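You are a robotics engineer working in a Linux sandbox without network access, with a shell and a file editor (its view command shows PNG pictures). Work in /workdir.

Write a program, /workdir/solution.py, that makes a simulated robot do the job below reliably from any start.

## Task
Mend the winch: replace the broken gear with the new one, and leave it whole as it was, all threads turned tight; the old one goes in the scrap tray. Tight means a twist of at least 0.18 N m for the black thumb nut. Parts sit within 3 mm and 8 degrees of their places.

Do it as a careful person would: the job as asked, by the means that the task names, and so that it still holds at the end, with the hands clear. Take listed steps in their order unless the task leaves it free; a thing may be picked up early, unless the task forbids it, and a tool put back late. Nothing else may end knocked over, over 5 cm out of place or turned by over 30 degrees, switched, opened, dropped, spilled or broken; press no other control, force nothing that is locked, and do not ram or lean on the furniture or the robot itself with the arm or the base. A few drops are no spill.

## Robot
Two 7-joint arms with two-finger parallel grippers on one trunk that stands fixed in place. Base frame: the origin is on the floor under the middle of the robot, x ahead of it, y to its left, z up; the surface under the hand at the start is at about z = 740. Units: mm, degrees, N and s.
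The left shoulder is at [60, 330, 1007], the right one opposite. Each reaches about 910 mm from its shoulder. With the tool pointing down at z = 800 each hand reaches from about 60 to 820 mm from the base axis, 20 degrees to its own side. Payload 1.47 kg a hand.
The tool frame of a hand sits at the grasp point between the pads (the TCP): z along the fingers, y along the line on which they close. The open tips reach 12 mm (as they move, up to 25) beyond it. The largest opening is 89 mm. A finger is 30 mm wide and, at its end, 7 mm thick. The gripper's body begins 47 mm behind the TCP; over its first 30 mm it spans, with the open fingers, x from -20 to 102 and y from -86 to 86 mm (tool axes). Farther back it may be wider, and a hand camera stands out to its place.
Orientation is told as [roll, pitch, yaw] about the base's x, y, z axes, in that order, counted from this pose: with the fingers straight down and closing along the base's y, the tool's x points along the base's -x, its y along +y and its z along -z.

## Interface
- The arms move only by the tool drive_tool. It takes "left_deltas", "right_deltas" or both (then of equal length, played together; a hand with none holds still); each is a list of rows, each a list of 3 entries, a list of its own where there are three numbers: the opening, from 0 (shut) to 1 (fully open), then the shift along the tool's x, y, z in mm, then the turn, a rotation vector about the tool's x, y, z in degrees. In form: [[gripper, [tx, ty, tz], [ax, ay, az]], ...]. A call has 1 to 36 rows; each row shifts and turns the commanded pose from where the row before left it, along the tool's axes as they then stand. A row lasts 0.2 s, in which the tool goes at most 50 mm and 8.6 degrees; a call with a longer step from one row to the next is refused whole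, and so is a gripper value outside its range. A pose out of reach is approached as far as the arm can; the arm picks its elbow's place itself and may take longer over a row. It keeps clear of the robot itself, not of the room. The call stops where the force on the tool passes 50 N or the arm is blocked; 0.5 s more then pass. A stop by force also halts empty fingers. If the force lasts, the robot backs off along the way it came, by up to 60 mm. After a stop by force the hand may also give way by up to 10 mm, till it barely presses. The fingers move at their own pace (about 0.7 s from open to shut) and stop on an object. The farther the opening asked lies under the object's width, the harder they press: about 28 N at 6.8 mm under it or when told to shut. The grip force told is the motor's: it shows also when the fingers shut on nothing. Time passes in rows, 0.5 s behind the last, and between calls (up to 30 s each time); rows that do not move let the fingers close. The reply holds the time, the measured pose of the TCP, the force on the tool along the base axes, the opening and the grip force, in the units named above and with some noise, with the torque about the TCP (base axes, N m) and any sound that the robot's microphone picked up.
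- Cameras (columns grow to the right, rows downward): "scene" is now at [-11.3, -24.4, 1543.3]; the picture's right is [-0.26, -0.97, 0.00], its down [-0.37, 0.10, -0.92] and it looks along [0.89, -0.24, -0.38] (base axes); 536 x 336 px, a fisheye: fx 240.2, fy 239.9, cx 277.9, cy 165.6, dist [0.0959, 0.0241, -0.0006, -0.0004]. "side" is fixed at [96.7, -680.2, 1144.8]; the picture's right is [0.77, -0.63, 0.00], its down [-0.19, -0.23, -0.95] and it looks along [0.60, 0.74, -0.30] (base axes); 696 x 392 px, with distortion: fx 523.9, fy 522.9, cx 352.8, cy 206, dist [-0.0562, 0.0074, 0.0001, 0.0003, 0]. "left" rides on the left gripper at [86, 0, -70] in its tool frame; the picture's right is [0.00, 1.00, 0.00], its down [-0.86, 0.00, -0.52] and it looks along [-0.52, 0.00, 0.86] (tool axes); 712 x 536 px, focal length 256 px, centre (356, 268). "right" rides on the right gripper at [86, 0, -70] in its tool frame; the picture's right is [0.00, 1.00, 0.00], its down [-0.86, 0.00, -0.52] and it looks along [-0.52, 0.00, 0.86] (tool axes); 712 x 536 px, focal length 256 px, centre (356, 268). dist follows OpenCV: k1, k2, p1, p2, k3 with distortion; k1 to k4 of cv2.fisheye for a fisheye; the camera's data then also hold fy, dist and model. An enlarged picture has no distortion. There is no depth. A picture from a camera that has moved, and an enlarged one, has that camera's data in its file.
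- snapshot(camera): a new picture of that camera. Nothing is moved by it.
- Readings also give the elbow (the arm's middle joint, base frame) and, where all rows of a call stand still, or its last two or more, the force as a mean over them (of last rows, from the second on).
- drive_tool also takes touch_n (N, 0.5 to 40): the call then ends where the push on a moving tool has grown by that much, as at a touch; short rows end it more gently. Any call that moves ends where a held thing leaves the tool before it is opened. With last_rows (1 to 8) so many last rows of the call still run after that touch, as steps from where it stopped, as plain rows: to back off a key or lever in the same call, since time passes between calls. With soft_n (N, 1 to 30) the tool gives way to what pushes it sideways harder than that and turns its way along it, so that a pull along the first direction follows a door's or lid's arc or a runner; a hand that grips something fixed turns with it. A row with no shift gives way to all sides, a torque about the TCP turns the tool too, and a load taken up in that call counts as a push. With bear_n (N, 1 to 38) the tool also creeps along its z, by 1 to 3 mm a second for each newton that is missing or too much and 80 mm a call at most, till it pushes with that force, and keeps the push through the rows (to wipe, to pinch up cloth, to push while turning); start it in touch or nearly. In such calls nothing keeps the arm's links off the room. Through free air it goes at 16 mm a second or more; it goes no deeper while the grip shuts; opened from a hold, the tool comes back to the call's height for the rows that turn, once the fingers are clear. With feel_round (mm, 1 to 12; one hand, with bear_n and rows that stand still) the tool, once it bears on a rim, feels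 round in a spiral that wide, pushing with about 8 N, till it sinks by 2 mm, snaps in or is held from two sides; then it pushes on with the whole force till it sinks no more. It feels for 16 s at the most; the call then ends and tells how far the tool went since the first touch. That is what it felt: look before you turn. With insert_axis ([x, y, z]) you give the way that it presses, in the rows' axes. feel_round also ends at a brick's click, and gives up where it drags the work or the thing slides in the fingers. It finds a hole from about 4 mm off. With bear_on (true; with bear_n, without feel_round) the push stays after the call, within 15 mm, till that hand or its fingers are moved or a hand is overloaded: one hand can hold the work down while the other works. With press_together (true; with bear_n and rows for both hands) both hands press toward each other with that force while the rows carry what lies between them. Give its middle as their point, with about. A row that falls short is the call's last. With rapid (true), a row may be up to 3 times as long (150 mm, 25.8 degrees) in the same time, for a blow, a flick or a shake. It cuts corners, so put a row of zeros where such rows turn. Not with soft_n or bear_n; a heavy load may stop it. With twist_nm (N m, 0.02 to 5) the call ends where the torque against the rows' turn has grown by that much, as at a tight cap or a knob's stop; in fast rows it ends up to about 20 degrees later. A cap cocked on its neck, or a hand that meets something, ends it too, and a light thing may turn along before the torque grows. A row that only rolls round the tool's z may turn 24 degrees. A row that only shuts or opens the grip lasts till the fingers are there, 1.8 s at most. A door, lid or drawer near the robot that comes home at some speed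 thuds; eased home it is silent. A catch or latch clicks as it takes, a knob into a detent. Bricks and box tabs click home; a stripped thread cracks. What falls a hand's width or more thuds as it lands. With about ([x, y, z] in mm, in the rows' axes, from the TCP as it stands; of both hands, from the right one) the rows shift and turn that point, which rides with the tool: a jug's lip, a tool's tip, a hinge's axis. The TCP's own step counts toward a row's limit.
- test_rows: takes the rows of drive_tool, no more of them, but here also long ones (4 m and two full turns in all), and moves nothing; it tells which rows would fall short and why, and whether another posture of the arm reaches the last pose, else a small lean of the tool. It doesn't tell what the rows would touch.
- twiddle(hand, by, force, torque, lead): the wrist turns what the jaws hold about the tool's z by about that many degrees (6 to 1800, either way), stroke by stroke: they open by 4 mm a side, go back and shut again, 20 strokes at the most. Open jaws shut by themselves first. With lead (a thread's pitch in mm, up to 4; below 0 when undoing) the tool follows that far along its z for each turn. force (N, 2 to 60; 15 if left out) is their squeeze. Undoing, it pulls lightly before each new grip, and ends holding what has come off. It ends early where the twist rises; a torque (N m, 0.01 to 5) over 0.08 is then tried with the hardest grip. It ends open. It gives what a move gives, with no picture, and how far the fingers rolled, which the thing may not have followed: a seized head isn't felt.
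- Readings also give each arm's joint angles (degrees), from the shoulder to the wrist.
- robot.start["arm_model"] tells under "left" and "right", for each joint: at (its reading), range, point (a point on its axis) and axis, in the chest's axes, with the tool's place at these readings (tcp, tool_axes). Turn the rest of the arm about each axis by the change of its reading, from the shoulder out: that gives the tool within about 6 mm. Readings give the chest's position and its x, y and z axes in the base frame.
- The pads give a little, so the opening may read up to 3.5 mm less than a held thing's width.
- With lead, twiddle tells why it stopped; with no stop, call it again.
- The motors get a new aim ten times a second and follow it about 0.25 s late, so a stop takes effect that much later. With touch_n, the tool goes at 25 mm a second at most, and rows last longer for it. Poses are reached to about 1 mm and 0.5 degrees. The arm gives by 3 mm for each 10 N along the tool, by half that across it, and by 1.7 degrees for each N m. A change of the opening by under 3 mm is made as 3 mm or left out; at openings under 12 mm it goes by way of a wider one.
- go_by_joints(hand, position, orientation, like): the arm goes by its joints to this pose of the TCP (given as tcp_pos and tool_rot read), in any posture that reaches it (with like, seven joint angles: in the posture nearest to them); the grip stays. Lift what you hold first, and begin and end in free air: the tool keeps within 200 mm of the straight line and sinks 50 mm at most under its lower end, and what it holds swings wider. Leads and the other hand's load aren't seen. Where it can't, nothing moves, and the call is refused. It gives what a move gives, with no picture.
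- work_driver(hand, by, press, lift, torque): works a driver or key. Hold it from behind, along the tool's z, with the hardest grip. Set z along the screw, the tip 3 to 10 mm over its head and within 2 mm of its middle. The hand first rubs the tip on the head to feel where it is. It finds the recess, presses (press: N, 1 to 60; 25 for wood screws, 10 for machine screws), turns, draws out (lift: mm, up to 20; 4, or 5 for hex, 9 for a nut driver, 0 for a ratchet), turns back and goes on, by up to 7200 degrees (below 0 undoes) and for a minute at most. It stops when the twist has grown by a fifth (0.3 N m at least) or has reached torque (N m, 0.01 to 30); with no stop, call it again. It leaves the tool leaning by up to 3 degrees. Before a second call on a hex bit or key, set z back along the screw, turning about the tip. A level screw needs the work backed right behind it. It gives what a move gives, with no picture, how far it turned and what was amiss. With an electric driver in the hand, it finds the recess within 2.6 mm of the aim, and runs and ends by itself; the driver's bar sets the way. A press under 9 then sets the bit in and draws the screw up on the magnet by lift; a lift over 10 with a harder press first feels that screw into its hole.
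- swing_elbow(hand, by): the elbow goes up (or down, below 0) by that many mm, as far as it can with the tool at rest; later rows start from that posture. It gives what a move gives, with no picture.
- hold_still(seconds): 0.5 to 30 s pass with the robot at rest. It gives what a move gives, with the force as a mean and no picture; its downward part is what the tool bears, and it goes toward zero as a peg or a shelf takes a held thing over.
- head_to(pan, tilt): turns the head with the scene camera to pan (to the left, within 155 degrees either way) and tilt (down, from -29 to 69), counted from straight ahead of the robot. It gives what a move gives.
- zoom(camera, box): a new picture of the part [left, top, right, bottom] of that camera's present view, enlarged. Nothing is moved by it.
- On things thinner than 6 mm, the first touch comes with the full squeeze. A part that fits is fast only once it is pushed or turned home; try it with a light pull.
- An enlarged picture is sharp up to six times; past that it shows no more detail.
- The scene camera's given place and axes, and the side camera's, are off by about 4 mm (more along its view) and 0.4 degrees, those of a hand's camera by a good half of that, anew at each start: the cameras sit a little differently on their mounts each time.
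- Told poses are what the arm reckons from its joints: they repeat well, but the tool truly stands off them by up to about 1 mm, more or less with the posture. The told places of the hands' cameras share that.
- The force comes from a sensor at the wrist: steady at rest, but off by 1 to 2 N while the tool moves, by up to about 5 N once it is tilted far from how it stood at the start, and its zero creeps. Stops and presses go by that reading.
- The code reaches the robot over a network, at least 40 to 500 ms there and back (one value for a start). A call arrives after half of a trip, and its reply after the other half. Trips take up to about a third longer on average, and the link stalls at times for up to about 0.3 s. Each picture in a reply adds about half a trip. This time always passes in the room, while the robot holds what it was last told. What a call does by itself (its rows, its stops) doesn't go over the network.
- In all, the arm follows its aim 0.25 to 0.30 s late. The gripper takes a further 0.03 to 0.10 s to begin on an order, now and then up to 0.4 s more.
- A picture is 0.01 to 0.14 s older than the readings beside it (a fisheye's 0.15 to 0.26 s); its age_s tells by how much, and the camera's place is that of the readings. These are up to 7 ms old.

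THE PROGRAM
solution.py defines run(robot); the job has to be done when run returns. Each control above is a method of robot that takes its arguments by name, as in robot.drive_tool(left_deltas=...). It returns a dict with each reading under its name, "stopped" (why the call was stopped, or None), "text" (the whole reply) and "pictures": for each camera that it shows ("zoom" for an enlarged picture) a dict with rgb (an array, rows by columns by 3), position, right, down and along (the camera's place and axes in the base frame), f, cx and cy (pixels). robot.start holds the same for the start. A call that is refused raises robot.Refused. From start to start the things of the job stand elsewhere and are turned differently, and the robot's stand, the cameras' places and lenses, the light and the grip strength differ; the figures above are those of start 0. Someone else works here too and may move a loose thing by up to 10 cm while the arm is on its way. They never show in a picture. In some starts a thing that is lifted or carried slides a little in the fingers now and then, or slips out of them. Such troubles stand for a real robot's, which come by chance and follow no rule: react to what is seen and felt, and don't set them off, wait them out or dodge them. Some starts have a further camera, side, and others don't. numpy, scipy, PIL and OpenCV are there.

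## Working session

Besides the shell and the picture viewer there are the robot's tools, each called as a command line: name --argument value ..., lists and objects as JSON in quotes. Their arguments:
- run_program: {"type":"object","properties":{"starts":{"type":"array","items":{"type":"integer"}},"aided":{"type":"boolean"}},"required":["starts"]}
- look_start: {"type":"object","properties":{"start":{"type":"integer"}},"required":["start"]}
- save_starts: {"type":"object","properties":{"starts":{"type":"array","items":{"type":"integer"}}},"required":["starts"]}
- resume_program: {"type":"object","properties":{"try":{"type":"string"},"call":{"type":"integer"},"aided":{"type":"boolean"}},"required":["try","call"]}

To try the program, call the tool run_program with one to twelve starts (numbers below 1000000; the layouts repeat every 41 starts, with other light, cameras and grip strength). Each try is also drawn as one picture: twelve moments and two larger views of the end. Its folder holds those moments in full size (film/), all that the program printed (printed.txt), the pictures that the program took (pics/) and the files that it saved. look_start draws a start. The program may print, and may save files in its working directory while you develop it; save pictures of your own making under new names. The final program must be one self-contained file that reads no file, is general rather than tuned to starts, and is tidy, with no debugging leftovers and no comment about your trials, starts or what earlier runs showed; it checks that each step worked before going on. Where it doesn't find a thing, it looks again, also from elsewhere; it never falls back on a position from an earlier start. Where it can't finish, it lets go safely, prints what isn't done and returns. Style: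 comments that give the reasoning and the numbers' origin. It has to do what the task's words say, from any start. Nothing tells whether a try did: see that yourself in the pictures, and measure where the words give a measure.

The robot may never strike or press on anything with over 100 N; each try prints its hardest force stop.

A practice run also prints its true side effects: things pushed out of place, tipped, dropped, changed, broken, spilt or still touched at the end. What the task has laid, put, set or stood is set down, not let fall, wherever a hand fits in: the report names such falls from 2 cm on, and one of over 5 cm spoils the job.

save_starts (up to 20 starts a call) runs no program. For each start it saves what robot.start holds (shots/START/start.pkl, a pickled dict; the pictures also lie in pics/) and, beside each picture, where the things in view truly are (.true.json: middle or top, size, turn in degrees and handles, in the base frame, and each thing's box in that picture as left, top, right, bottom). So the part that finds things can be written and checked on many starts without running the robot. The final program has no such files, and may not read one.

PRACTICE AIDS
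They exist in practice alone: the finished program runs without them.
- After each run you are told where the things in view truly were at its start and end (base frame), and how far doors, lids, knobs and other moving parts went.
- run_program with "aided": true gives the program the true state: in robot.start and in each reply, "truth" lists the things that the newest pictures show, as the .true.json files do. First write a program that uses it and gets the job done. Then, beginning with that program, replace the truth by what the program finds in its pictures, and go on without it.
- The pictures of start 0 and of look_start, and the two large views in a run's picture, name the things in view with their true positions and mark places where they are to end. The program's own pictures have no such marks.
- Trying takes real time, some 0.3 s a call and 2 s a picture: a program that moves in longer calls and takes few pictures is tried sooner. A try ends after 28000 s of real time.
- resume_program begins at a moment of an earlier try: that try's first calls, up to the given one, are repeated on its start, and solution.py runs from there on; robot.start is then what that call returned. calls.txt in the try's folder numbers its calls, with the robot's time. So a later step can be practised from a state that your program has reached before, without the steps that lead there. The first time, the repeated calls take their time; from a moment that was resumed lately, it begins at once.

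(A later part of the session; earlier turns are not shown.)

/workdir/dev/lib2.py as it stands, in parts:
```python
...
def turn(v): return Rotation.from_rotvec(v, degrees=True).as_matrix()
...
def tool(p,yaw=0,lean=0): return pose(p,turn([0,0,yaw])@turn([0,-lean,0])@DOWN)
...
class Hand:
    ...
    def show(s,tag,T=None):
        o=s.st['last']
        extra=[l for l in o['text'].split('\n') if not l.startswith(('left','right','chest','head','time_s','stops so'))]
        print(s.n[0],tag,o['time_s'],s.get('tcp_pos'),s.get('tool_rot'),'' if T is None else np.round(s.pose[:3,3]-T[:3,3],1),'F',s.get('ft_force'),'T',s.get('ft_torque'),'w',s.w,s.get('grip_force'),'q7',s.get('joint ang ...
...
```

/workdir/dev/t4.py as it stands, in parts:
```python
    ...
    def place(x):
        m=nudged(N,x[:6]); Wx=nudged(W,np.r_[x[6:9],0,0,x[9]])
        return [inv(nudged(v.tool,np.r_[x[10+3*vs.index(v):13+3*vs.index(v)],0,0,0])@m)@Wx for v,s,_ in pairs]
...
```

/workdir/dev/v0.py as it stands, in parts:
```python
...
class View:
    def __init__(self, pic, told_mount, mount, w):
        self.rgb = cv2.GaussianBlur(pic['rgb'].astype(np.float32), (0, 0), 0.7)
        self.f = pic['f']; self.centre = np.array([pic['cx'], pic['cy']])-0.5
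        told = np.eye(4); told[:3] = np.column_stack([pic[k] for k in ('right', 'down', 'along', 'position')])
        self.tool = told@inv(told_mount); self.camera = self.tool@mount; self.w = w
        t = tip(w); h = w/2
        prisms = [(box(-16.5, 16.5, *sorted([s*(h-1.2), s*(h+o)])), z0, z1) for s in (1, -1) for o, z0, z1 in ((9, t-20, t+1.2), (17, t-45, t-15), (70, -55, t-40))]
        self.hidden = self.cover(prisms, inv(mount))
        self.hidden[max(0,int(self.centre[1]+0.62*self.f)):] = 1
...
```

```bash
cd /workdir/src; cat > a_geom.py <<'EOF'
"""Mend the winch: swap the broken gear for the new one.

The thumb nut and the bridge plate come off and are laid on the table, the broken gear goes
into the scrap tray, the new gear onto the stud, then the plate and the nut go back on.

Things are found by fitting their known outlines to the pictures of the hand cameras. Every
part is looked at before it is gripped, in the fingers and after it has been let go, and all
moves near the work stop at a touch. A part that was moved or has fallen is looked for anew.
Units are mm, degrees, N and N m; poses are 4 x 4 matrices in the base frame.
"""

import cv2
import numpy as np
from numpy.linalg import inv, norm
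from scipy.spatial.transform import Rotation

# ------------------------------------------------------------------------------------------
# Poses
# ------------------------------------------------------------------------------------------

UP = np.array([0.0, 0.0, 1.0])
DOWN = np.diag([-1.0, 1.0, -1.0, 1.0])  # the tool's axes at roll = pitch = yaw = 0


def pose(position=(0, 0, 0), turn=(0, 0, 0)):
    """The pose with this position and this rotation vector."""
    T = np.eye(4)
    T[:3, :3] = Rotation.from_rotvec(turn, degrees=True).as_matrix()
    T[:3, 3] = position
    return T


def spin(angle):
    return pose(turn=(0, 0, angle))


def raised(T, height):
    return pose(height * UP) @ T


def placed(T, position):
    result = T.copy()
    result[:3, 3] = position
    return result


def nudged(T, change):
    """T shifted by change[:3] and turned about its own origin by change[3:], in outer axes."""
    return placed(pose(turn=change[3:]) @ T, T[:3, 3] + change[:3])


def apply(T, points):
    return np.asarray(points, float) @ T[:3, :3].T + T[:3, 3]


def turn_between(A, B):
    """The rotation vector that leads from A to B, in A's axes."""
    return Rotation.from_matrix(A[:3, :3].T @ B[:3, :3]).as_rotvec(degrees=True)


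def heading(vector):
    return np.degrees(np.arctan2(vector[1], vector[0]))


def tilt(T):
    return np.degrees(np.arccos(np.clip(T[2, 2], -1, 1)))


def grid(*axes):
    return np.stack(np.meshgrid(*axes), -1).reshape(-1, len(axes))


EOF
cat > b_kit.py <<'EOF'
# ------------------------------------------------------------------------------------------
# The shapes of the kit and of the gripper, as measured in close pictures
# ------------------------------------------------------------------------------------------


def box(x0, x1, y0, y1):
    return np.array([[x0, y0], [x1, y0], [x1, y1], [x0, y1]], float)


def disc(radius):
    angle = np.linspace(0, 2 * np.pi, 24, endpoint=False)
    return radius * np.column_stack([np.cos(angle), np.sin(angle)])


def cog(teeth):
    """The outline of a gear of module 2.5 with a tooth along x."""
    radius = 1.25 * teeth + np.array([-3.2, 0, 2.45, 2.45, 0, -3.2])  # root, pitch circle, tip
    across = np.array([-2.0, -1.6, -0.6, 0.6, 1.6, 2.0])
    angle = across / radius + 2 * np.pi / teeth * np.arange(teeth)[:, None]
    return np.stack([radius * np.cos(angle), radius * np.sin(angle)], -1).reshape(-1, 2)


class Shape:
    """A body of one colour, made of upright prisms (outline, bottom, top).

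    Its edges are sampled as points, each with the edge's direction and the normals of the two
    faces that meet there. teeth is 0 for a shape whose turn about z shows in its main axis or
    not at all.
    """

    def __init__(self, colour, *prisms, teeth=0):
        self.colour, self.prisms, self.teeth = colour, prisms, teeth
        samples = []
        for outline, bottom, top in prisms:
            corners = np.column_stack([outline, np.full(len(outline), bottom)])
            sides = np.roll(corners, -1, 0) - corners
            normals = np.cross(sides, UP) / norm(sides, axis=1)[:, None]
            rise = (top - bottom) * UP
            for corner, side, normal, last in zip(corners, sides, normals, np.roll(normals, 1, 0)):
                edges = [(corner, side, normal, -UP), (corner + rise, side, normal, UP)]
                if np.cross(last, normal)[2] > 0:
                    edges.append((corner, rise, normal, last))
                for start, run, face_a, face_b in edges:
                    # At most 40 points to an edge, so that long edges don't outvote short ones.
                    count = int(np.clip(round(norm(run) / 1.5), 1, 40))
                    samples += [(start + run * (i + 0.5) / count, run, face_a, face_b)
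                                for i in range(count)]
        self.points, self.runs, self.faces_a, self.faces_b = np.array(samples).transpose(1, 0, 2)
        self.size = np.ptp(self.points, axis=0)
        self.middle = self.points.min(0) + self.size / 2

    def distance(self, points):
        """From the nearest of these points to the boxes round the prisms; below 0 inside."""
        nearest = np.inf
        for outline, bottom, top in self.prisms:
            out = np.maximum([*outline.min(0), bottom] - points, points - [*outline.max(0), top])
            gaps = norm(np.maximum(out, 0), axis=1) + np.minimum(out.max(1), 0)
            nearest = min(nearest, gaps.min())
        return nearest


TABLE = 740.0  # the height of the table's top, from the robot's description

# The winch's frame stands on the table under the stud, y from the drum towards the motor.
BOARD_TOP, GEAR_SEAT, PLATE_SEAT, NUT_SEAT, STUD_TOP = 12.0, 33.0, 56.0, 62.0, 71.5
THREAD_LENGTH, THREAD_PITCH = 6.5, 1.0  # the nut's way from the thread's start to its seat
DRUM_PLACE, PINION_PLACE = (0, -55.5, GEAR_SEAT), (0, 40.5, GEAR_SEAT)

BOARD = Shape("wood", (box(-74.8, 74.8, -135.0, 109.5), 0, BOARD_TOP))
DRUM = Shape("blue", (cog(24), 0, 7.7), (disc(18), 20, 22), teeth=24)
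PINION = Shape("pale", (cog(12), 0, 7.7), (disc(8), 7.7, 22), teeth=12)
FITTINGS = Shape("black",
                 (box(-14, 14, -112, -96), 0, 65), (box(-14, 14, 70, 86), 0, 65),  # posts
                 (box(-3, 3, -3, 3), 0, STUD_TOP), (box(-14, 62, 29, 52), 0, 32))  # stud, motor
OLD_GEAR = Shape("orange", (cog(20), 0, 7.7), (disc(9.85), 7.7, 22), teeth=20)
NEW_GEAR = Shape("green", *OLD_GEAR.prisms, teeth=20)
PLATE = Shape("red", (box(-14, 14, -115.8, 90.2), 0, 6))  # the origin is in the stud's hole
NUT = Shape("black", (disc(13.05), 3.8, 12.7))  # the knob; the collar under it isn't seen
TRAY = Shape("black", (box(-55, 55, -65, 65), 0, 30))
TRAY_FLOOR = 4.0
LEAFLET = Shape("pale", (box(0, 4, -210, 210), 0, 297))  # an A3 card
LEAFLET_LEAN = pose(turn=(0, 25, 0))

# A hand camera in its tool's frame, as the robot tells it (columns: right, down, along, place).
TOLD_MOUNT = np.array([[0, -0.8560, -0.5170, 85.6], [1, 0, 0, 0],
                       [0, -0.5170, 0.8560, -70.3], [0, 0, 0, 1]])


def fingertip(opening):
    """How far the tips reach beyond the TCP; the fingers swing on links of 55.6 mm."""
    return np.sqrt(55.6 ** 2 - ((opening - 18) / 2) ** 2) - 30.4


def gripper(opening, margin=0.0):
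    """The fingers, their links and the body as prisms in the tool's frame."""
    tip, pad = fingertip(opening) + margin, opening / 2 - margin
    prisms = [(box(-20, 30, -60, 60), -68, -46)]
    for thickness, back, front in ((7.5, 20, 0), (14, 42, 17), (26, 56, 41), (46, 76, 54)):
        for side in (1, -1):
            across = sorted([side * pad, side * (pad + thickness + 2 * margin)])
            prisms.append((box(-15 - margin, 15 + margin, *across), tip - back, tip - front))
    return prisms


EOF
cat > c_vision.py <<'EOF'
# ------------------------------------------------------------------------------------------
# Seeing
# ------------------------------------------------------------------------------------------

# Hue and saturation, with room for colour casts and shade. The table is a greyish blue.
COLOURS = {"red": (-22, 11, 0.45, 1), "orange": (12, 34, 0.68, 1), "wood": (20, 54, 0.22, 0.75),
           "green": (80, 165, 0.33, 1), "blue": (185, 240, 0.3, 1),
           "pale": (0, 360, 0, 0.35), "black": (0, 360, 0, 0.6)}


def has_colour(rgb, colour):
    hue, saturation, _ = cv2.split(cv2.cvtColor(np.ascontiguousarray(rgb), cv2.COLOR_RGB2HSV))
    hue_from, hue_to, least, most = COLOURS[colour]
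    return ((hue - hue_from) % 360 <= hue_to - hue_from) & (least <= saturation) & (saturation <= most)


def is_border(inner, outer, colour):
    """Whether a step from the inner to the outer pixels can be the rim of a thing this colour."""
    if colour == "black":
        differs = inner.max(2) < 0.75 * outer.max(2)
    elif colour == "pale":
        differs = inner.min(2) > 1.25 * outer.min(2)
    else:
        differs = ~has_colour(outer, colour)
    return has_colour(inner, colour) & differs


def sample(image, pixels, beyond=0):
    return cv2.remap(image, pixels.astype(np.float32), None, cv2.INTER_LINEAR,
                     borderMode=cv2.BORDER_CONSTANT, borderValue=beyond)


class View:
    """A picture of a hand camera, with the camera's pose and what the gripper hides."""

    def __init__(self, picture, mount, opening):
        self.rgb = cv2.GaussianBlur(picture["rgb"].astype(np.float32), (0, 0), 0.7)
        self.focal = picture["f"]
        self.centre = np.array([picture["cx"], picture["cy"]]) - 0.5  # as an array index
        told = np.eye(4)
        told[:3] = np.column_stack([picture[key] for key in ("right", "down", "along", "position")])
        self.tool = told @ inv(TOLD_MOUNT)  # steadier than the reading of the TCP
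        self.camera = self.tool @ mount
        self.hidden = self.cover(gripper(opening, margin=1.0), inv(mount))

    def pixels(self, points):
        """Where points in the camera's frame show."""
        return self.centre + self.focal * points[..., :2] / np.maximum(points[..., 2:], 1)

    def on_level(self, pixels, height):
        """Where the rays through these pixels meet the level at this height."""
        rays = np.column_stack([(pixels - self.centre) / self.focal, np.ones(len(pixels))])
        rays = rays @ self.camera[:3, :3].T
        eye = self.camera[:3, 3]
        return eye + rays * (height - eye[2]) / np.minimum(rays[:, 2:], -0.05)

    def cover(self, prisms, M):
        """The mask of prisms whose pose in the camera's frame is M."""
        mask = np.zeros(self.rgb.shape[:2], np.uint8)
        for outline, *levels in prisms:
            corners = [np.column_stack([outline, np.full(len(outline), z)]) for z in levels]
            a, b = np.int32(np.round(16 * self.pixels(apply(M, corners))))
            for face in (a, b, *np.stack([a, np.roll(a, 1, 0), np.roll(b, 1, 0), b], 1)):
                cv2.fillPoly(mask, [face], 1, shift=4)
        return mask

    def ignore(self, shape, T):
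        self.hidden |= self.cover(shape.prisms, inv(self.camera) @ T)

    def outline(self, shape, M):
        """The shape's points on its visible outline, with their pixels and outward normals."""
        sight = shape.points - inv(M)[:3, 3]
        rim = ((sight * shape.faces_a).sum(1) > 0) != ((sight * shape.faces_b).sum(1) > 0)
        normals = np.cross(sight, shape.runs)
        normals *= np.sign((normals * (shape.faces_a + shape.faces_b)).sum(1))[:, None]
        normals = (normals @ M[:3, :3].T)[rim, :2]
        normals /= norm(normals, axis=1)[:, None] + 1e-9
        seen = apply(M, shape.points[rim])
        pixels = self.pixels(seen)
        keep = (seen[:, 2] > 20) & (sample(self.hidden, pixels[None], 1)[0] == 0)
        keep &= sample(self.cover(shape.prisms, M), (pixels + 2 * normals)[None])[0] == 0
        return shape.points[rim][keep], pixels[keep], normals[keep]

    def match(self, shape, M, reach):
        """Seeks the picture's edge across the outline, within reach pixels.

        Gives the points that found one, where, their normals, and how many sought one.
        """
        points, pixels, normals = self.outline(shape, M)
        if len(points) == 0:
            return points, pixels, normals, 0
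        steps = np.arange(-np.ceil(reach) - 3, np.ceil(reach) + 3.1, 0.5)
        lines = pixels[:, None] + steps[:, None] * normals[:, None]
        rgb, free = sample(self.rgb, lines), sample(self.hidden, lines, 1) == 0
        # Colours are judged 2 px to either side of the edge, clear of its blur.
        border = is_border(rgb[:, 1:-9], rgb[:, 9:-1], shape.colour)
        slope = norm(rgb[:, 5:-3] - rgb[:, 3:-5], axis=2)
        before, here, after = slope[:, :-2], slope[:, 1:-1], slope[:, 2:]
        offsets = steps[5:-5]
        merit = here * (border & (here >= before) & (here >= after) & free[:, 5:-5])
        best = np.arange(len(points)), (merit / (1 + 2 * (offsets / reach) ** 2)).argmax(1)
        bend = np.maximum(2 * here[best] - before[best] - after[best], 1e-6)
        offset = offsets[best[1]] + 0.25 * (after[best] - before[best]) / bend
        hit = merit[best] > 0
        return points[hit], (pixels + offset[:, None] * normals)[hit], normals[hit], len(points)

    def patches(self, shape, level):
        """Patches of the shape's colour and about its size, as (middle, long axis, length)."""
        if shape.colour == "black":  # how dark black looks depends on the light: try several
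            masks = [self.rgb.max(2) < limit for limit in 14 * 1.25 ** np.arange(9)]
        else:
            masks = [has_colour(self.rgb, shape.colour)]
        found = []
        for mask in masks:
            mask = cv2.morphologyEx(np.uint8(mask) & ~self.hidden, cv2.MORPH_OPEN, disc_kernel)
            for contour in cv2.findContours(mask, cv2.RETR_EXTERNAL, cv2.CHAIN_APPROX_NONE)[0]:
                rim = self.on_level(contour[:, 0], level)[:, :2]
                middle, sides, angle = cv2.minAreaRect(np.float32(rim))
                fills = cv2.contourArea(np.float32(rim)) / shape.size[:2].prod()
                fresh = all(norm(np.subtract(middle, other[0][:2])) > 6 for other in found)
                if 0.2 < fills < 2.5 and max(sides) < 2 * shape.size.max() and fresh:
                    found.append((np.array([*middle, level]),
                                  angle + 90 * (sides[1] > sides[0]), max(sides)))
        return found


disc_kernel = np.ones((3, 3), np.uint8)


def adjust(pairs, place, spread, reaches):
    """Fits outlines to pictures; gives the unknowns and the share of outline that matches.

    pairs are (view, shape), and place(x) gives each shape's pose in its camera's frame for the
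    unknowns x. spread says how far each may plausibly lie from zero (0 fixes it). Edges are
    sought within each of the reaches (mm) in turn.
    """
    spread = np.asarray(spread, float)
    x, free = np.zeros(len(spread)), np.flatnonzero(spread)
    stiffness = spread[free] ** -2

    def misses(x):
        return np.concatenate([
            ((view.pixels(apply(M, points)) - edges) * normals).sum(1) / tolerance
            for (view, _), M, (points, edges, normals, _, tolerance) in zip(pairs, place(x), matches)])

    for reach in reaches:
        matches = []
        for (view, shape), M in zip(pairs, place(x)):
            span = max(2.0, reach * view.focal / max(norm(apply(M, shape.middle)), 80))
            matches.append((*view.match(shape, M, span), max(0.6, span / 4)))
        miss = misses(x)
        slopes = np.column_stack([(misses(x + 0.01 * e) - miss) / 0.01 for e in np.eye(len(x))[free]])
        step = np.zeros(len(free))
        for softness in (1, 1, 2, 2, 2, 2):  # reweighted, so that wrong edges lose their say
            weights = 0.3 / (1 + (miss + slopes @ step) ** 2) ** softness
            step = -np.linalg.solve(slopes.T @ (weights[:, None] * slopes) + np.diag(stiffness),
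                                    slopes.T @ (weights * miss) + stiffness * x[free])
        x[free] += step
    # A few points match anywhere, so an outline counts as at least 30 of them.
    return x, (np.abs(misses(x)) < 2).sum() / max(30, sum(match[3] for match in matches))


def fit(shape, guess, views, spread, reaches=(8, 4, 2, 1)):
    """The share of matching outline and the pose near the guess; spread is as for nudged."""
    eyes = [inv(view.camera) for view in views]
    x, share = adjust([(view, shape) for view in views],
                      lambda x: [eye @ nudged(guess, x) for eye in eyes], spread, reaches)
    return share, nudged(guess, x)


def best_fit(shape, guesses, views, spread, reaches=(8, 4, 2, 1)):
    """The best fit from any of the guesses; for a gear each is tried at three tooth phases."""
    phases = 120 / shape.teeth * np.arange(3) if shape.teeth else [0]
    fits = [fit(shape, guess @ spin(phase), views, spread, reaches)
            for guess in guesses for phase in phases]
    return max(fits, key=lambda result: result[0], default=(0.0, None))


def guesses_from(views, shape, bottom):
    """Upright poses of the shape, with its foot at this height, that its patches suggest."""
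    guesses = []
    for view in views:
        for middle, axis, length in view.patches(shape, bottom + shape.middle[2]):
            # Where a long thing is partly hidden, either end of the patch may be its end.
            missing = shape.size[1] - length
            for shift in ([-missing / 2, missing / 2] if missing > 25 else [0]):
                guesses.append(pose(middle) @ spin(axis - 90) @ pose((0, shift, 0) - shape.middle))
    return guesses


EOF
cat a_geom.py b_kit.py c_vision.py > ../dev/vis.py
cat > ../dev/helpers.py <<'EOF'
import json, glob, pickle, os, cv2, numpy as np
from vis import *
np.set_printoptions(precision=1, suppress=True, linewidth=200)
def load(path):
    p = json.load(open(path[:-4]+'.json')); p['rgb'] = cv2.imread(path)[..., ::-1].copy(); return p
def draw(view, items, scale=1):
    im = cv2.resize(np.clip(view.rgb*1.3, 0, 255).astype(np.uint8)[..., ::-1], None, fx=scale, fy=scale, interpolation=cv2.INTER_CUBIC)
    h=cv2.resize(view.hidden,None,fx=scale,fy=scale,interpolation=cv2.INTER_NEAREST)>0; im[h]=im[h]*.75+[40,0,0]
    for shape, T in items:
        if T is None: continue
        P, p, n = view.outline(shape, inv(view.camera)@T)
        for a in p: cv2.circle(im, tuple(np.int32(np.round((a+.5)*scale-.5))), 1 if scale>1 else 0, (0, 255, 255), -1)
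    return im
def sheet(ims,cols,out='/workdir/dev/m.png',scale=1):
    ims=list(ims)
    while len(ims)%cols: ims.append(np.zeros_like(ims[0]))
    im=np.vstack([np.hstack(ims[i:i+cols]) for i in range(0,len(ims),cols)]); cv2.imwrite(out,cv2.resize(im,None,fx=scale,fy=scale,interpolation=cv2.INTER_AREA))
def start(s):
    st = pickle.load(open('/workdir/shots/%s/start.pkl' % s, 'rb'))
    th={t['name']:t for n in('left','right','scene') for t in json.load(open(f'/workdir/shots/{s}/pics/000_{n}.true.json'))['things']}
    return st,th
EOF
cd ../dev; cat > t8.py <<'EOF'
from helpers import *
import time
ims=[]
for s in range(30):
    st,th=start(s); t0=time.time()
    vs=[View(st['pictures'][n],TOLD_MOUNT,89) for n in('left','right')]
    S=np.array(th['black thumb nut']['centre'])*[1,1,0]+[0,0,740]
    g=guesses_from(vs,PLATE,TABLE+PLATE_SEAT)
    q,W=best_fit(BOARD,[raised(T,-PLATE_SEAT) for T in g],vs,(30,30,3,0,0,10),(30,15,8,5))
    W=pose(S)
    ql,L=best_fit(LEAFLET,[W@pose((x,y,0),(0,0,a))@LEAFLET_LEAN for x in(110,190) for y in(-130,0,130) for a in(-10,10)],vs,(80,120,0,0,0,15),(80,60,40,20,10,5))
    for v in vs: v.ignore(LEAFLET,L)
    qt,T=best_fit(TRAY,gt:=guesses_from(vs,TRAY,TABLE),vs,(20,20,0,0,0,20),(25,12,8,5))
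    qg,G=best_fit(NEW_GEAR,gg:=guesses_from(vs,NEW_GEAR,TABLE),vs,(20,20,0,0,0,20),(12,8,5))
    print(s,'board',len(g),round(q,2),'leaf',round(ql,2),L[:2,3]-S[:2],round(heading(L[:,1])-90),'tray',len(gt),round(qt,2),None if T is None else (T[:2,3]-th['scrap tray']['centre'][:2],round(heading(T[:,0]))),'gear',len(gg),round(qg,2),G[:2,3]-th['new gear']['centre'][:2],round(time.time()-t0,1))
    if s%3==0: ims+=[draw(v,[(BOARD,W),(TRAY,T),(NEW_GEAR,G)]) for v in vs]
sheet(ims,4,scale=.7)
EOF
python3 t8.py
```

```text
0 board 6 0.75 leaf 0.68 [ 120.3 -114. ] -9 tray 19 0.35 (array([ 1.4, -7. ]), 0) gear 2 0.8 [ 2.6 -1.8] 0.9
1 board 2 0.76 leaf 0.78 [ 194.1 -114.6] 8 tray 18 0.4 (array([3.7, 1.2]), 0) gear 2 0.74 [ 0.5 -1.5] 0.9
2 board 5 0.75 leaf 0.81 [149.3  75.9] -14 tray 21 0.37 (array([13.3,  0.2]), 0) gear 2 0.57 [ 0.9 -1.9] 0.9
3 board 2 0.85 leaf 0.9 [166.4  11. ] -13 tray 28 0.5 (array([-3.7, -2.2]), -2) gear 2 0.48 [-1.3 -4.9] 0.9
4 board 3 0.69 leaf 0.64 [109.8 117.9] 4 tray 17 0.38 (array([15.4, -0.2]), 0) gear 2 0.54 [-0.7 -1.6] 0.8
5 board 4 0.59 leaf 0.8 [217.9  63.6] 4 tray 18 0.48 (array([0.3, 3.3]), -1) gear 2 0.65 [ 1.5 -0.1] 0.8
6 board 6 0.75 leaf 0.98 [ 96.2 -78.4] -1 tray 21 0.57 (array([-5.5, -0.7]), -1) gear 2 0.74 [-2.3  0.8] 0.9
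7 board 6 0.63 leaf 0.68 [140.8  97. ] 0 tray 23 0.55 (array([3.8, 2.7]), 0) gear 2 0.47 [0.4 0.8] 0.9
8 board 5 0.41 leaf 0.67 [174.  -50.7] -18 tray 20 0.34 (array([14.9, -0.9]), 1) gear 1 0.71 [ 4. -1.] 0.9Traceback (most recent call last):
  File "/workdir/dev/t8.py", line 15, in <module>
    print(s,'board',len(g),round(q,2),'leaf',round(ql,2),L[:2,3]-S[:2],round(heading(L[:,1])-90),'tray',len(gt),round(qt,2),None if T is None else (T[:2,3]-th['scrap tray']['centre'][:2],round(heading(T[:,0]))),'gear',len(gg),round(qg,2),G[:2,3]-th['new gear']['centre'][:2],round(time.time()-t0,1))
                                                                                                                                                            ~~^^^^^^^^^^^^^^
KeyError: 'scrap tray'
```

View /workdir/dev/m.png

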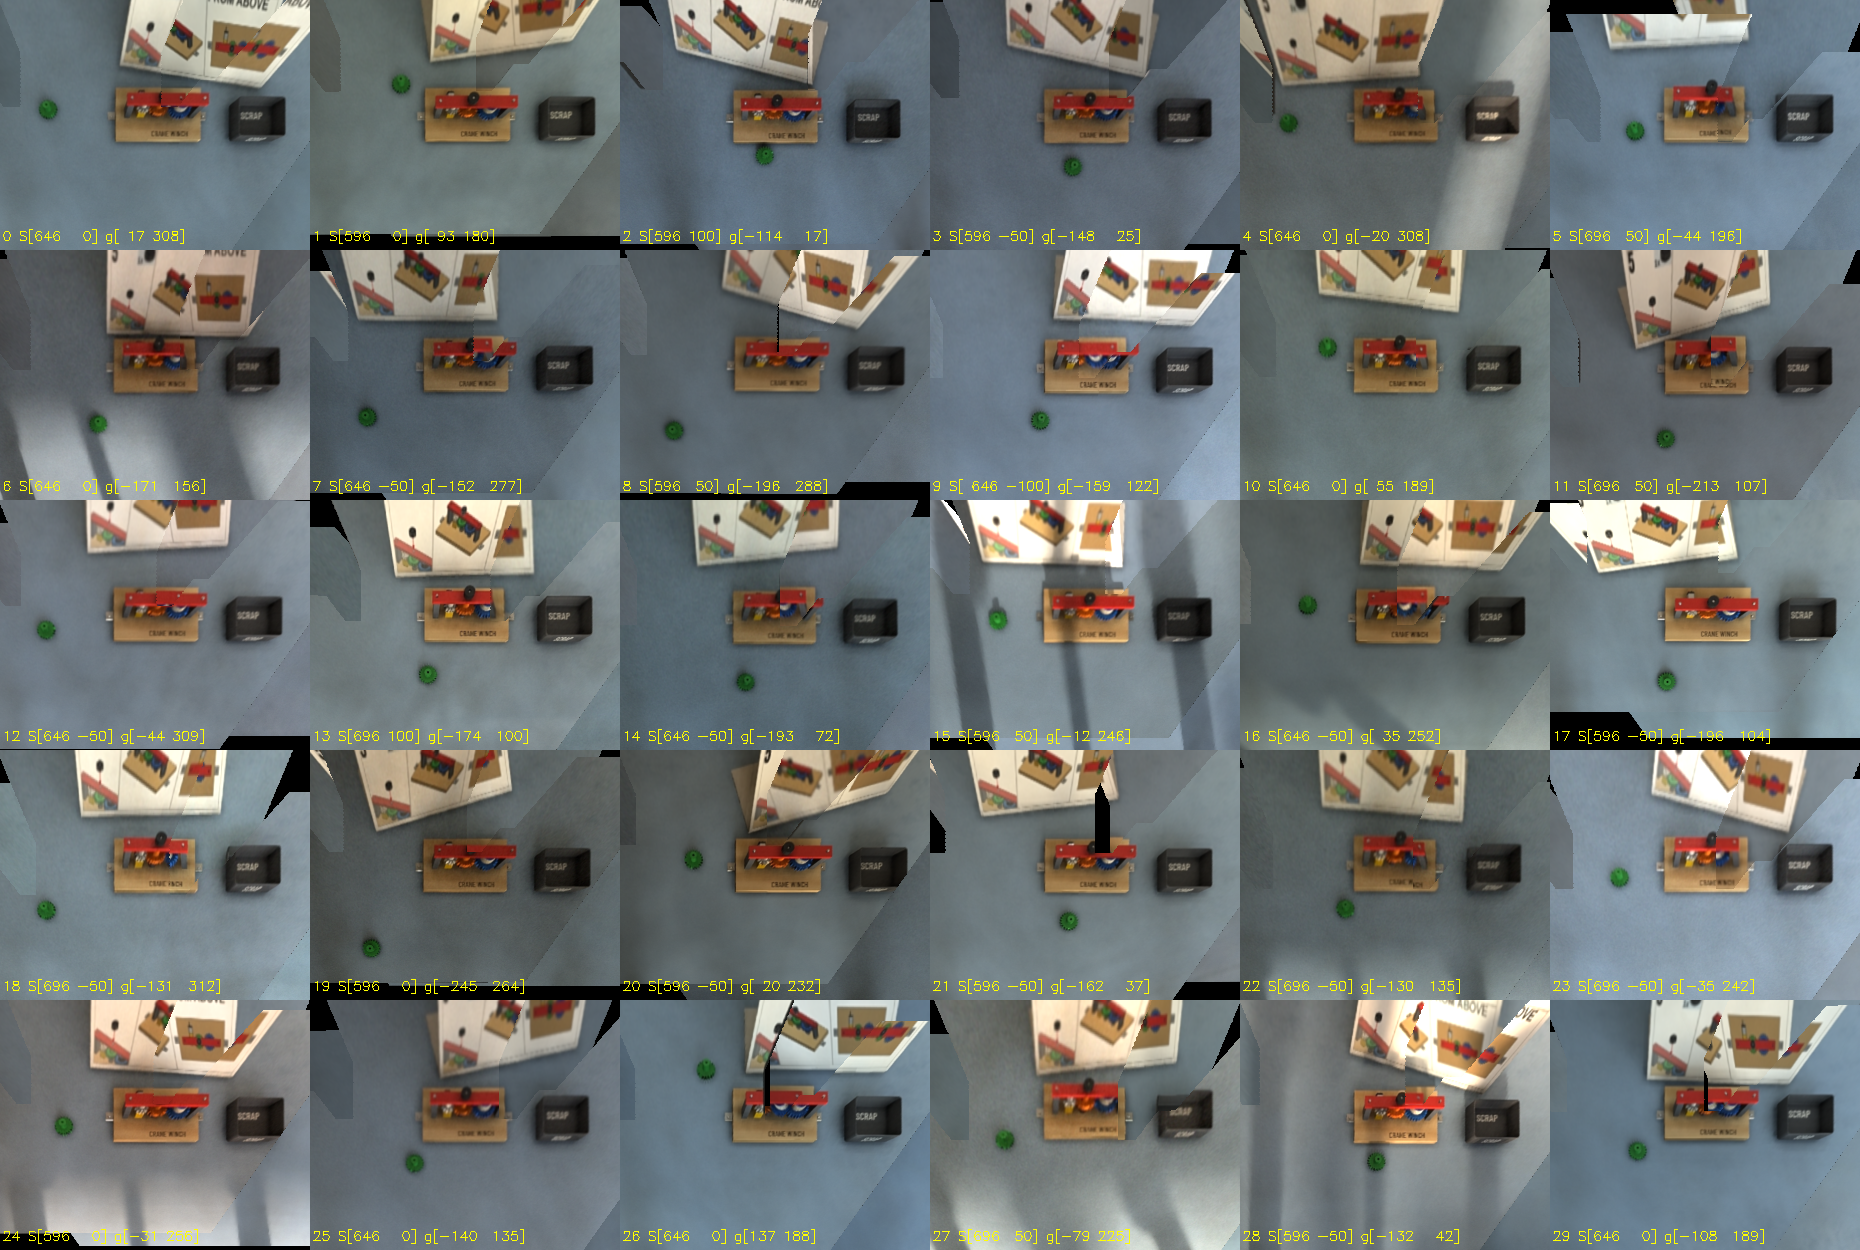

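```bash
cd /workdir/dev; cat > t8.py <<'EOF'
from helpers import *
import time
ims=[]
for s in range(30):
    st,th=start(s); t0=time.time()
    S=np.array(th['black thumb nut']['centre'])*[1,1,0]+[0,0,740]; W=pose(S); vs=[]; qs=[]
    for n in('left','right'):
        v=View(st['pictures'][n],TOLD_MOUNT,89)
        q,Wb=best_fit(BOARD,[raised(T,-PLATE_SEAT) for T in guesses_from([v],PLATE,TABLE+PLATE_SEAT)],[v],(30,30,3,0,0,10),(30,15,8,4,2))
        qs+=[round(q,2),None if Wb is None else (apply(Wb,BOARD.middle)-apply(W,BOARD.middle))[:2]]
        x,q=adjust([(v,BOARD),(v,PLATE)],lambda x:[inv(v.tool@nudged(TOLD_MOUNT,x))@T for T in(W,raised(W,PLATE_SEAT))],(3,3,3,.3,.3,.3),(15,8,4,2))
        vs.append(View(st['pictures'][n],nudged(TOLD_MOUNT,x),89))
    ql,L=best_fit(LEAFLET,[W@pose((x,y,0),(0,0,a))@LEAFLET_LEAN for x in(110,190) for y in(-130,0,130) for a in(-10,10)],vs,(80,120,0,0,0,15),(80,60,40,20,10,5))
    for v in vs: v.ignore(LEAFLET,L)
    qt,T=best_fit(TRAY,gt:=guesses_from(vs,TRAY,TABLE),vs,(20,20,0,0,0,20),(25,12,8,5))
    qg,G=best_fit(NEW_GEAR,gg:=guesses_from(vs,NEW_GEAR,TABLE),vs,(20,20,0,0,0,20),(12,8,5))
    print(s,'board',*qs,'leaf',round(ql,2),L[:2,3]-S[:2],round(heading(L[:,1])-90),'tray',len(gt),round(qt,2),None if T is None else (T[:2,3]-S[:2]-[-20,-290],round(heading(T[:,0]))),'gear',len(gg),round(qg,2),G[:2,3]-th['new gear']['centre'][:2])
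    if s in(0,4,6,11,15,20): ims+=[draw(v,[(BOARD,W),(TRAY,T),(NEW_GEAR,G)]) for v in vs]
sheet(ims,3,scale=.9)
EOF
python3 t8.py
```

```text
0 board 0.87 [ 0.1 -4.9] 0.91 [2.1 0.4] leaf 0.87 [ 119.4 -109.3] -9 tray 20 0.46 (array([1. , 0.6]), 0) gear 2 0.86 [0.4 1.6]
1 board 0.8 [ 1.2 -3.5] 0.81 [1.  0.2] leaf 0.9 [ 192.5 -112.5] 8 tray 18 0.46 (array([0.6, 0.2]), 0) gear 2 0.84 [0.4 1. ]
2 board 0.78 [-3.4  0.8] 0.87 [2.7 1.1] leaf 0.86 [154.2  76.7] -15 tray 20 0.44 (array([11.8, -1.2]), -1) gear 2 0.84 [0.6 0.1]
3 board 0.87 [-2.8 -1.3] 0.86 [-0.3 -3.6] leaf 1.0 [170.2  13.8] -13 tray 26 0.49 (array([-0.9,  0.3]), -1) gear 2 0.8 [0.1 0.4]
4 board 0.88 [ 3.7 -1.7] 0.84 [-0.4  4.2] leaf 0.85 [113.3 116.8] 4 tray 24 0.41 (array([-366.7, -338.7]), 90) gear 2 0.81 [-0.1  0.1]
5 board 0.83 [-0.  -0.9] 0.87 [4.4 3.3] leaf 0.9 [219.1  62.7] 3 tray 24 0.58 (array([0.1, 0.7]), 0) gear 2 0.87 [-0.1  0.4]
6 board 0.82 [-0.1 -0.1] 0.69 [-2.1  0.6] leaf 0.77 [ 99.2 -80.8] -1 tray 22 0.66 (array([-2.5, -2.2]), -1) gear 2 0.73 [-0.5  0.9]
7 board 0.86 [1.9 0.4] 0.8 [0.3 5.6] leaf 0.91 [140.2  93.8] -1 tray 24 0.58 (array([ 0.1, -2. ]), 0) gear 2 0.83 [-0.3  1.5]
8 board 0.85 [ 3.3 -2.9] 0.85 [-1.8  4.3] leaf 0.85 [172.8 -55. ] -16 tray 19 0.46 (array([-1.2, -0.1]), -1) gear 1 0.73 [-0.6  1.2]
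9 board 0.82 [ 0.  -4.2] 0.83 [ 4.  -0.9] leaf 0.91 [ 140.5 -125.7] -3 tray 14 0.55 (array([ 0.1, -1. ]), 0) gear 2 0.66 [1.1 0.3]
10 board 0.83 [ 0.7 -0.8] 0.85 [ 1.5 -2. ] leaf 1.0 [196.7   5.9] -7 tray 15 0.61 (array([-1.6, -0.7]), -2) gear 2 0.86 [ 0.8 -0.1]
11 board 0.73 [-1.9 -4.1] 0.82 [ 5.6 -0.2] leaf 0.94 [124.   -3.5] 17 tray 22 0.53 (array([-0.6, -2.9]), 0) gear 2 0.79 [0.1 0.8]
12 board 0.8 [3.  0.3] 0.82 [3.2 3.5] leaf 0.82 [202.9 -21.1] 3 tray 21 0.47 (array([-0.7,  0.3]), 0) gear 2 0.82 [0.1 1.8]
13 board 0.93 [ 0.2 -1.6] 0.82 [2.5 5.3] leaf 1.0 [128.3 -13.4] 2 tray 21 0.51 (array([-0.6,  0.5]), 0) gear 2 0.78 [-0.2 -0.5]
14 board 0.84 [-0.8  0.8] 0.91 [1.8 1.5] leaf 0.92 [186.7   7.7] 6 tray 21 0.52 (array([ 0.1, -2. ]), -1) gear 2 0.81 [-0.8  0.2]
15 board 0.84 [-1.1  0.1] 0.85 [0.1 4.7] leaf 0.67 [168.8  79.6] 1 tray 18 0.52 (array([-0.4, -2.1]), 0) gear 2 0.87 [ 0.1 -0.4]
16 board 0.72 [-2.2 -7.3] 0.88 [-1.   2.3] leaf 0.92 [ 153.2 -110.7] -3 tray 24 0.53 (array([-1.3, -2.6]), 0) gear 2 0.83 [0.9 2.2]
17 board 0.88 [ 2.2 -3.7] 0.83 [-0.6  0.7] leaf 0.82 [158.5  97.8] 8 tray 11 0.4 (array([ 7.3, -0.7]), -1) gear 2 0.75 [-0.2  0.5]
18 board 0.77 [ 0.6 -1.2] 0.79 [1.6 1.5] leaf 0.93 [160.4  -0.1] 1 tray 19 0.55 (array([-456.4,  413.7]), 0) gear 2 0.85 [-0.8  0.5]
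19 board 0.72 [2.  1.6] 0.84 [ 1.3 -0.6] leaf 0.86 [169.2  50.9] 17 tray 16 0.47 (array([ 0.1, -2.1]), -1) gear 2 0.81 [-0.6  1.2]
20 board 0.8 [-2.6 -0.9] 0.81 [0.6 4.6] leaf 0.83 [ 159.2 -133.3] 16 tray 21 0.44 (array([-1.2, -3.3]), 0) gear 2 0.8 [0.4 0.1]
21 board 0.86 [-0.3 -3.2] 0.65 [2.9 2.8] leaf 0.88 [177.7  91.9] 7 tray 18 0.57 (array([-0.7, -1.4]), 3) gear 2 0.77 [-0.6  0.8]
22 board 0.77 [ 3.8 -0.2] 0.77 [-2.  0.] leaf 0.88 [160.2  -7.7] -5 tray 34 0.56 (array([-1.1, -1.5]), -1) gear 2 0.78 [-0.2  0.6]
23 board 0.83 [ 1.1 -1.4] 0.72 [ 1.3 -5.8] leaf 0.99 [161.2 -56.8] -16 tray 19 0.6 (array([-1.1, -0. ]), -1) gear 2 0.84 [-0.4  1.1]
24 board 0.62 [-0.6  2.7] 0.85 [ 1.5 -0.1] leaf 0.74 [134.  -33.6] -4 tray 19 0.63 (array([-2.1, -1.9]), 0) gear 2 0.77 [0.5 0.4]
25 board 0.95 [0.2 3.2] 0.8 [1.1 2.6] leaf 0.89 [ 162.8 -146. ] 13 tray 21 0.53 (array([-0.1, -1.9]), 0) gear 2 0.77 [-0.2 -0.6]
26 board 0.81 [2.  1.8] 0.89 [5.  3.9] leaf 0.8 [ 136. -139.] 0 tray 18 0.62 (array([ 0.8, -0.4]), 0) gear 2 0.86 [1.4 2.1]
27 board 0.68 [ 9.5 -0.4] 0.79 [-0.5  1.7] leaf 0.85 [139.7 -76.3] 7 tray 20 0.56 (array([ 0.4, -0.9]), -1) gear 2 0.81 [-0.4  0.4]
28 board 0.79 [-0.4 -1.7] 0.88 [4.6 1.8] leaf 0.61 [137.4 -81. ] -17 tray 14 0.54 (array([-1. , -2.8]), 0) gear 2 0.73 [-0.5  0.7]
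29 board 0.89 [ 7.3 -2.7] 0.82 [2.6 6.5] leaf 0.71 [100.6 -46.9] -2 tray 22 0.66 (array([ 1.1, -0.6]), 0) gear 2 0.81 [-0.9  1.1]
```

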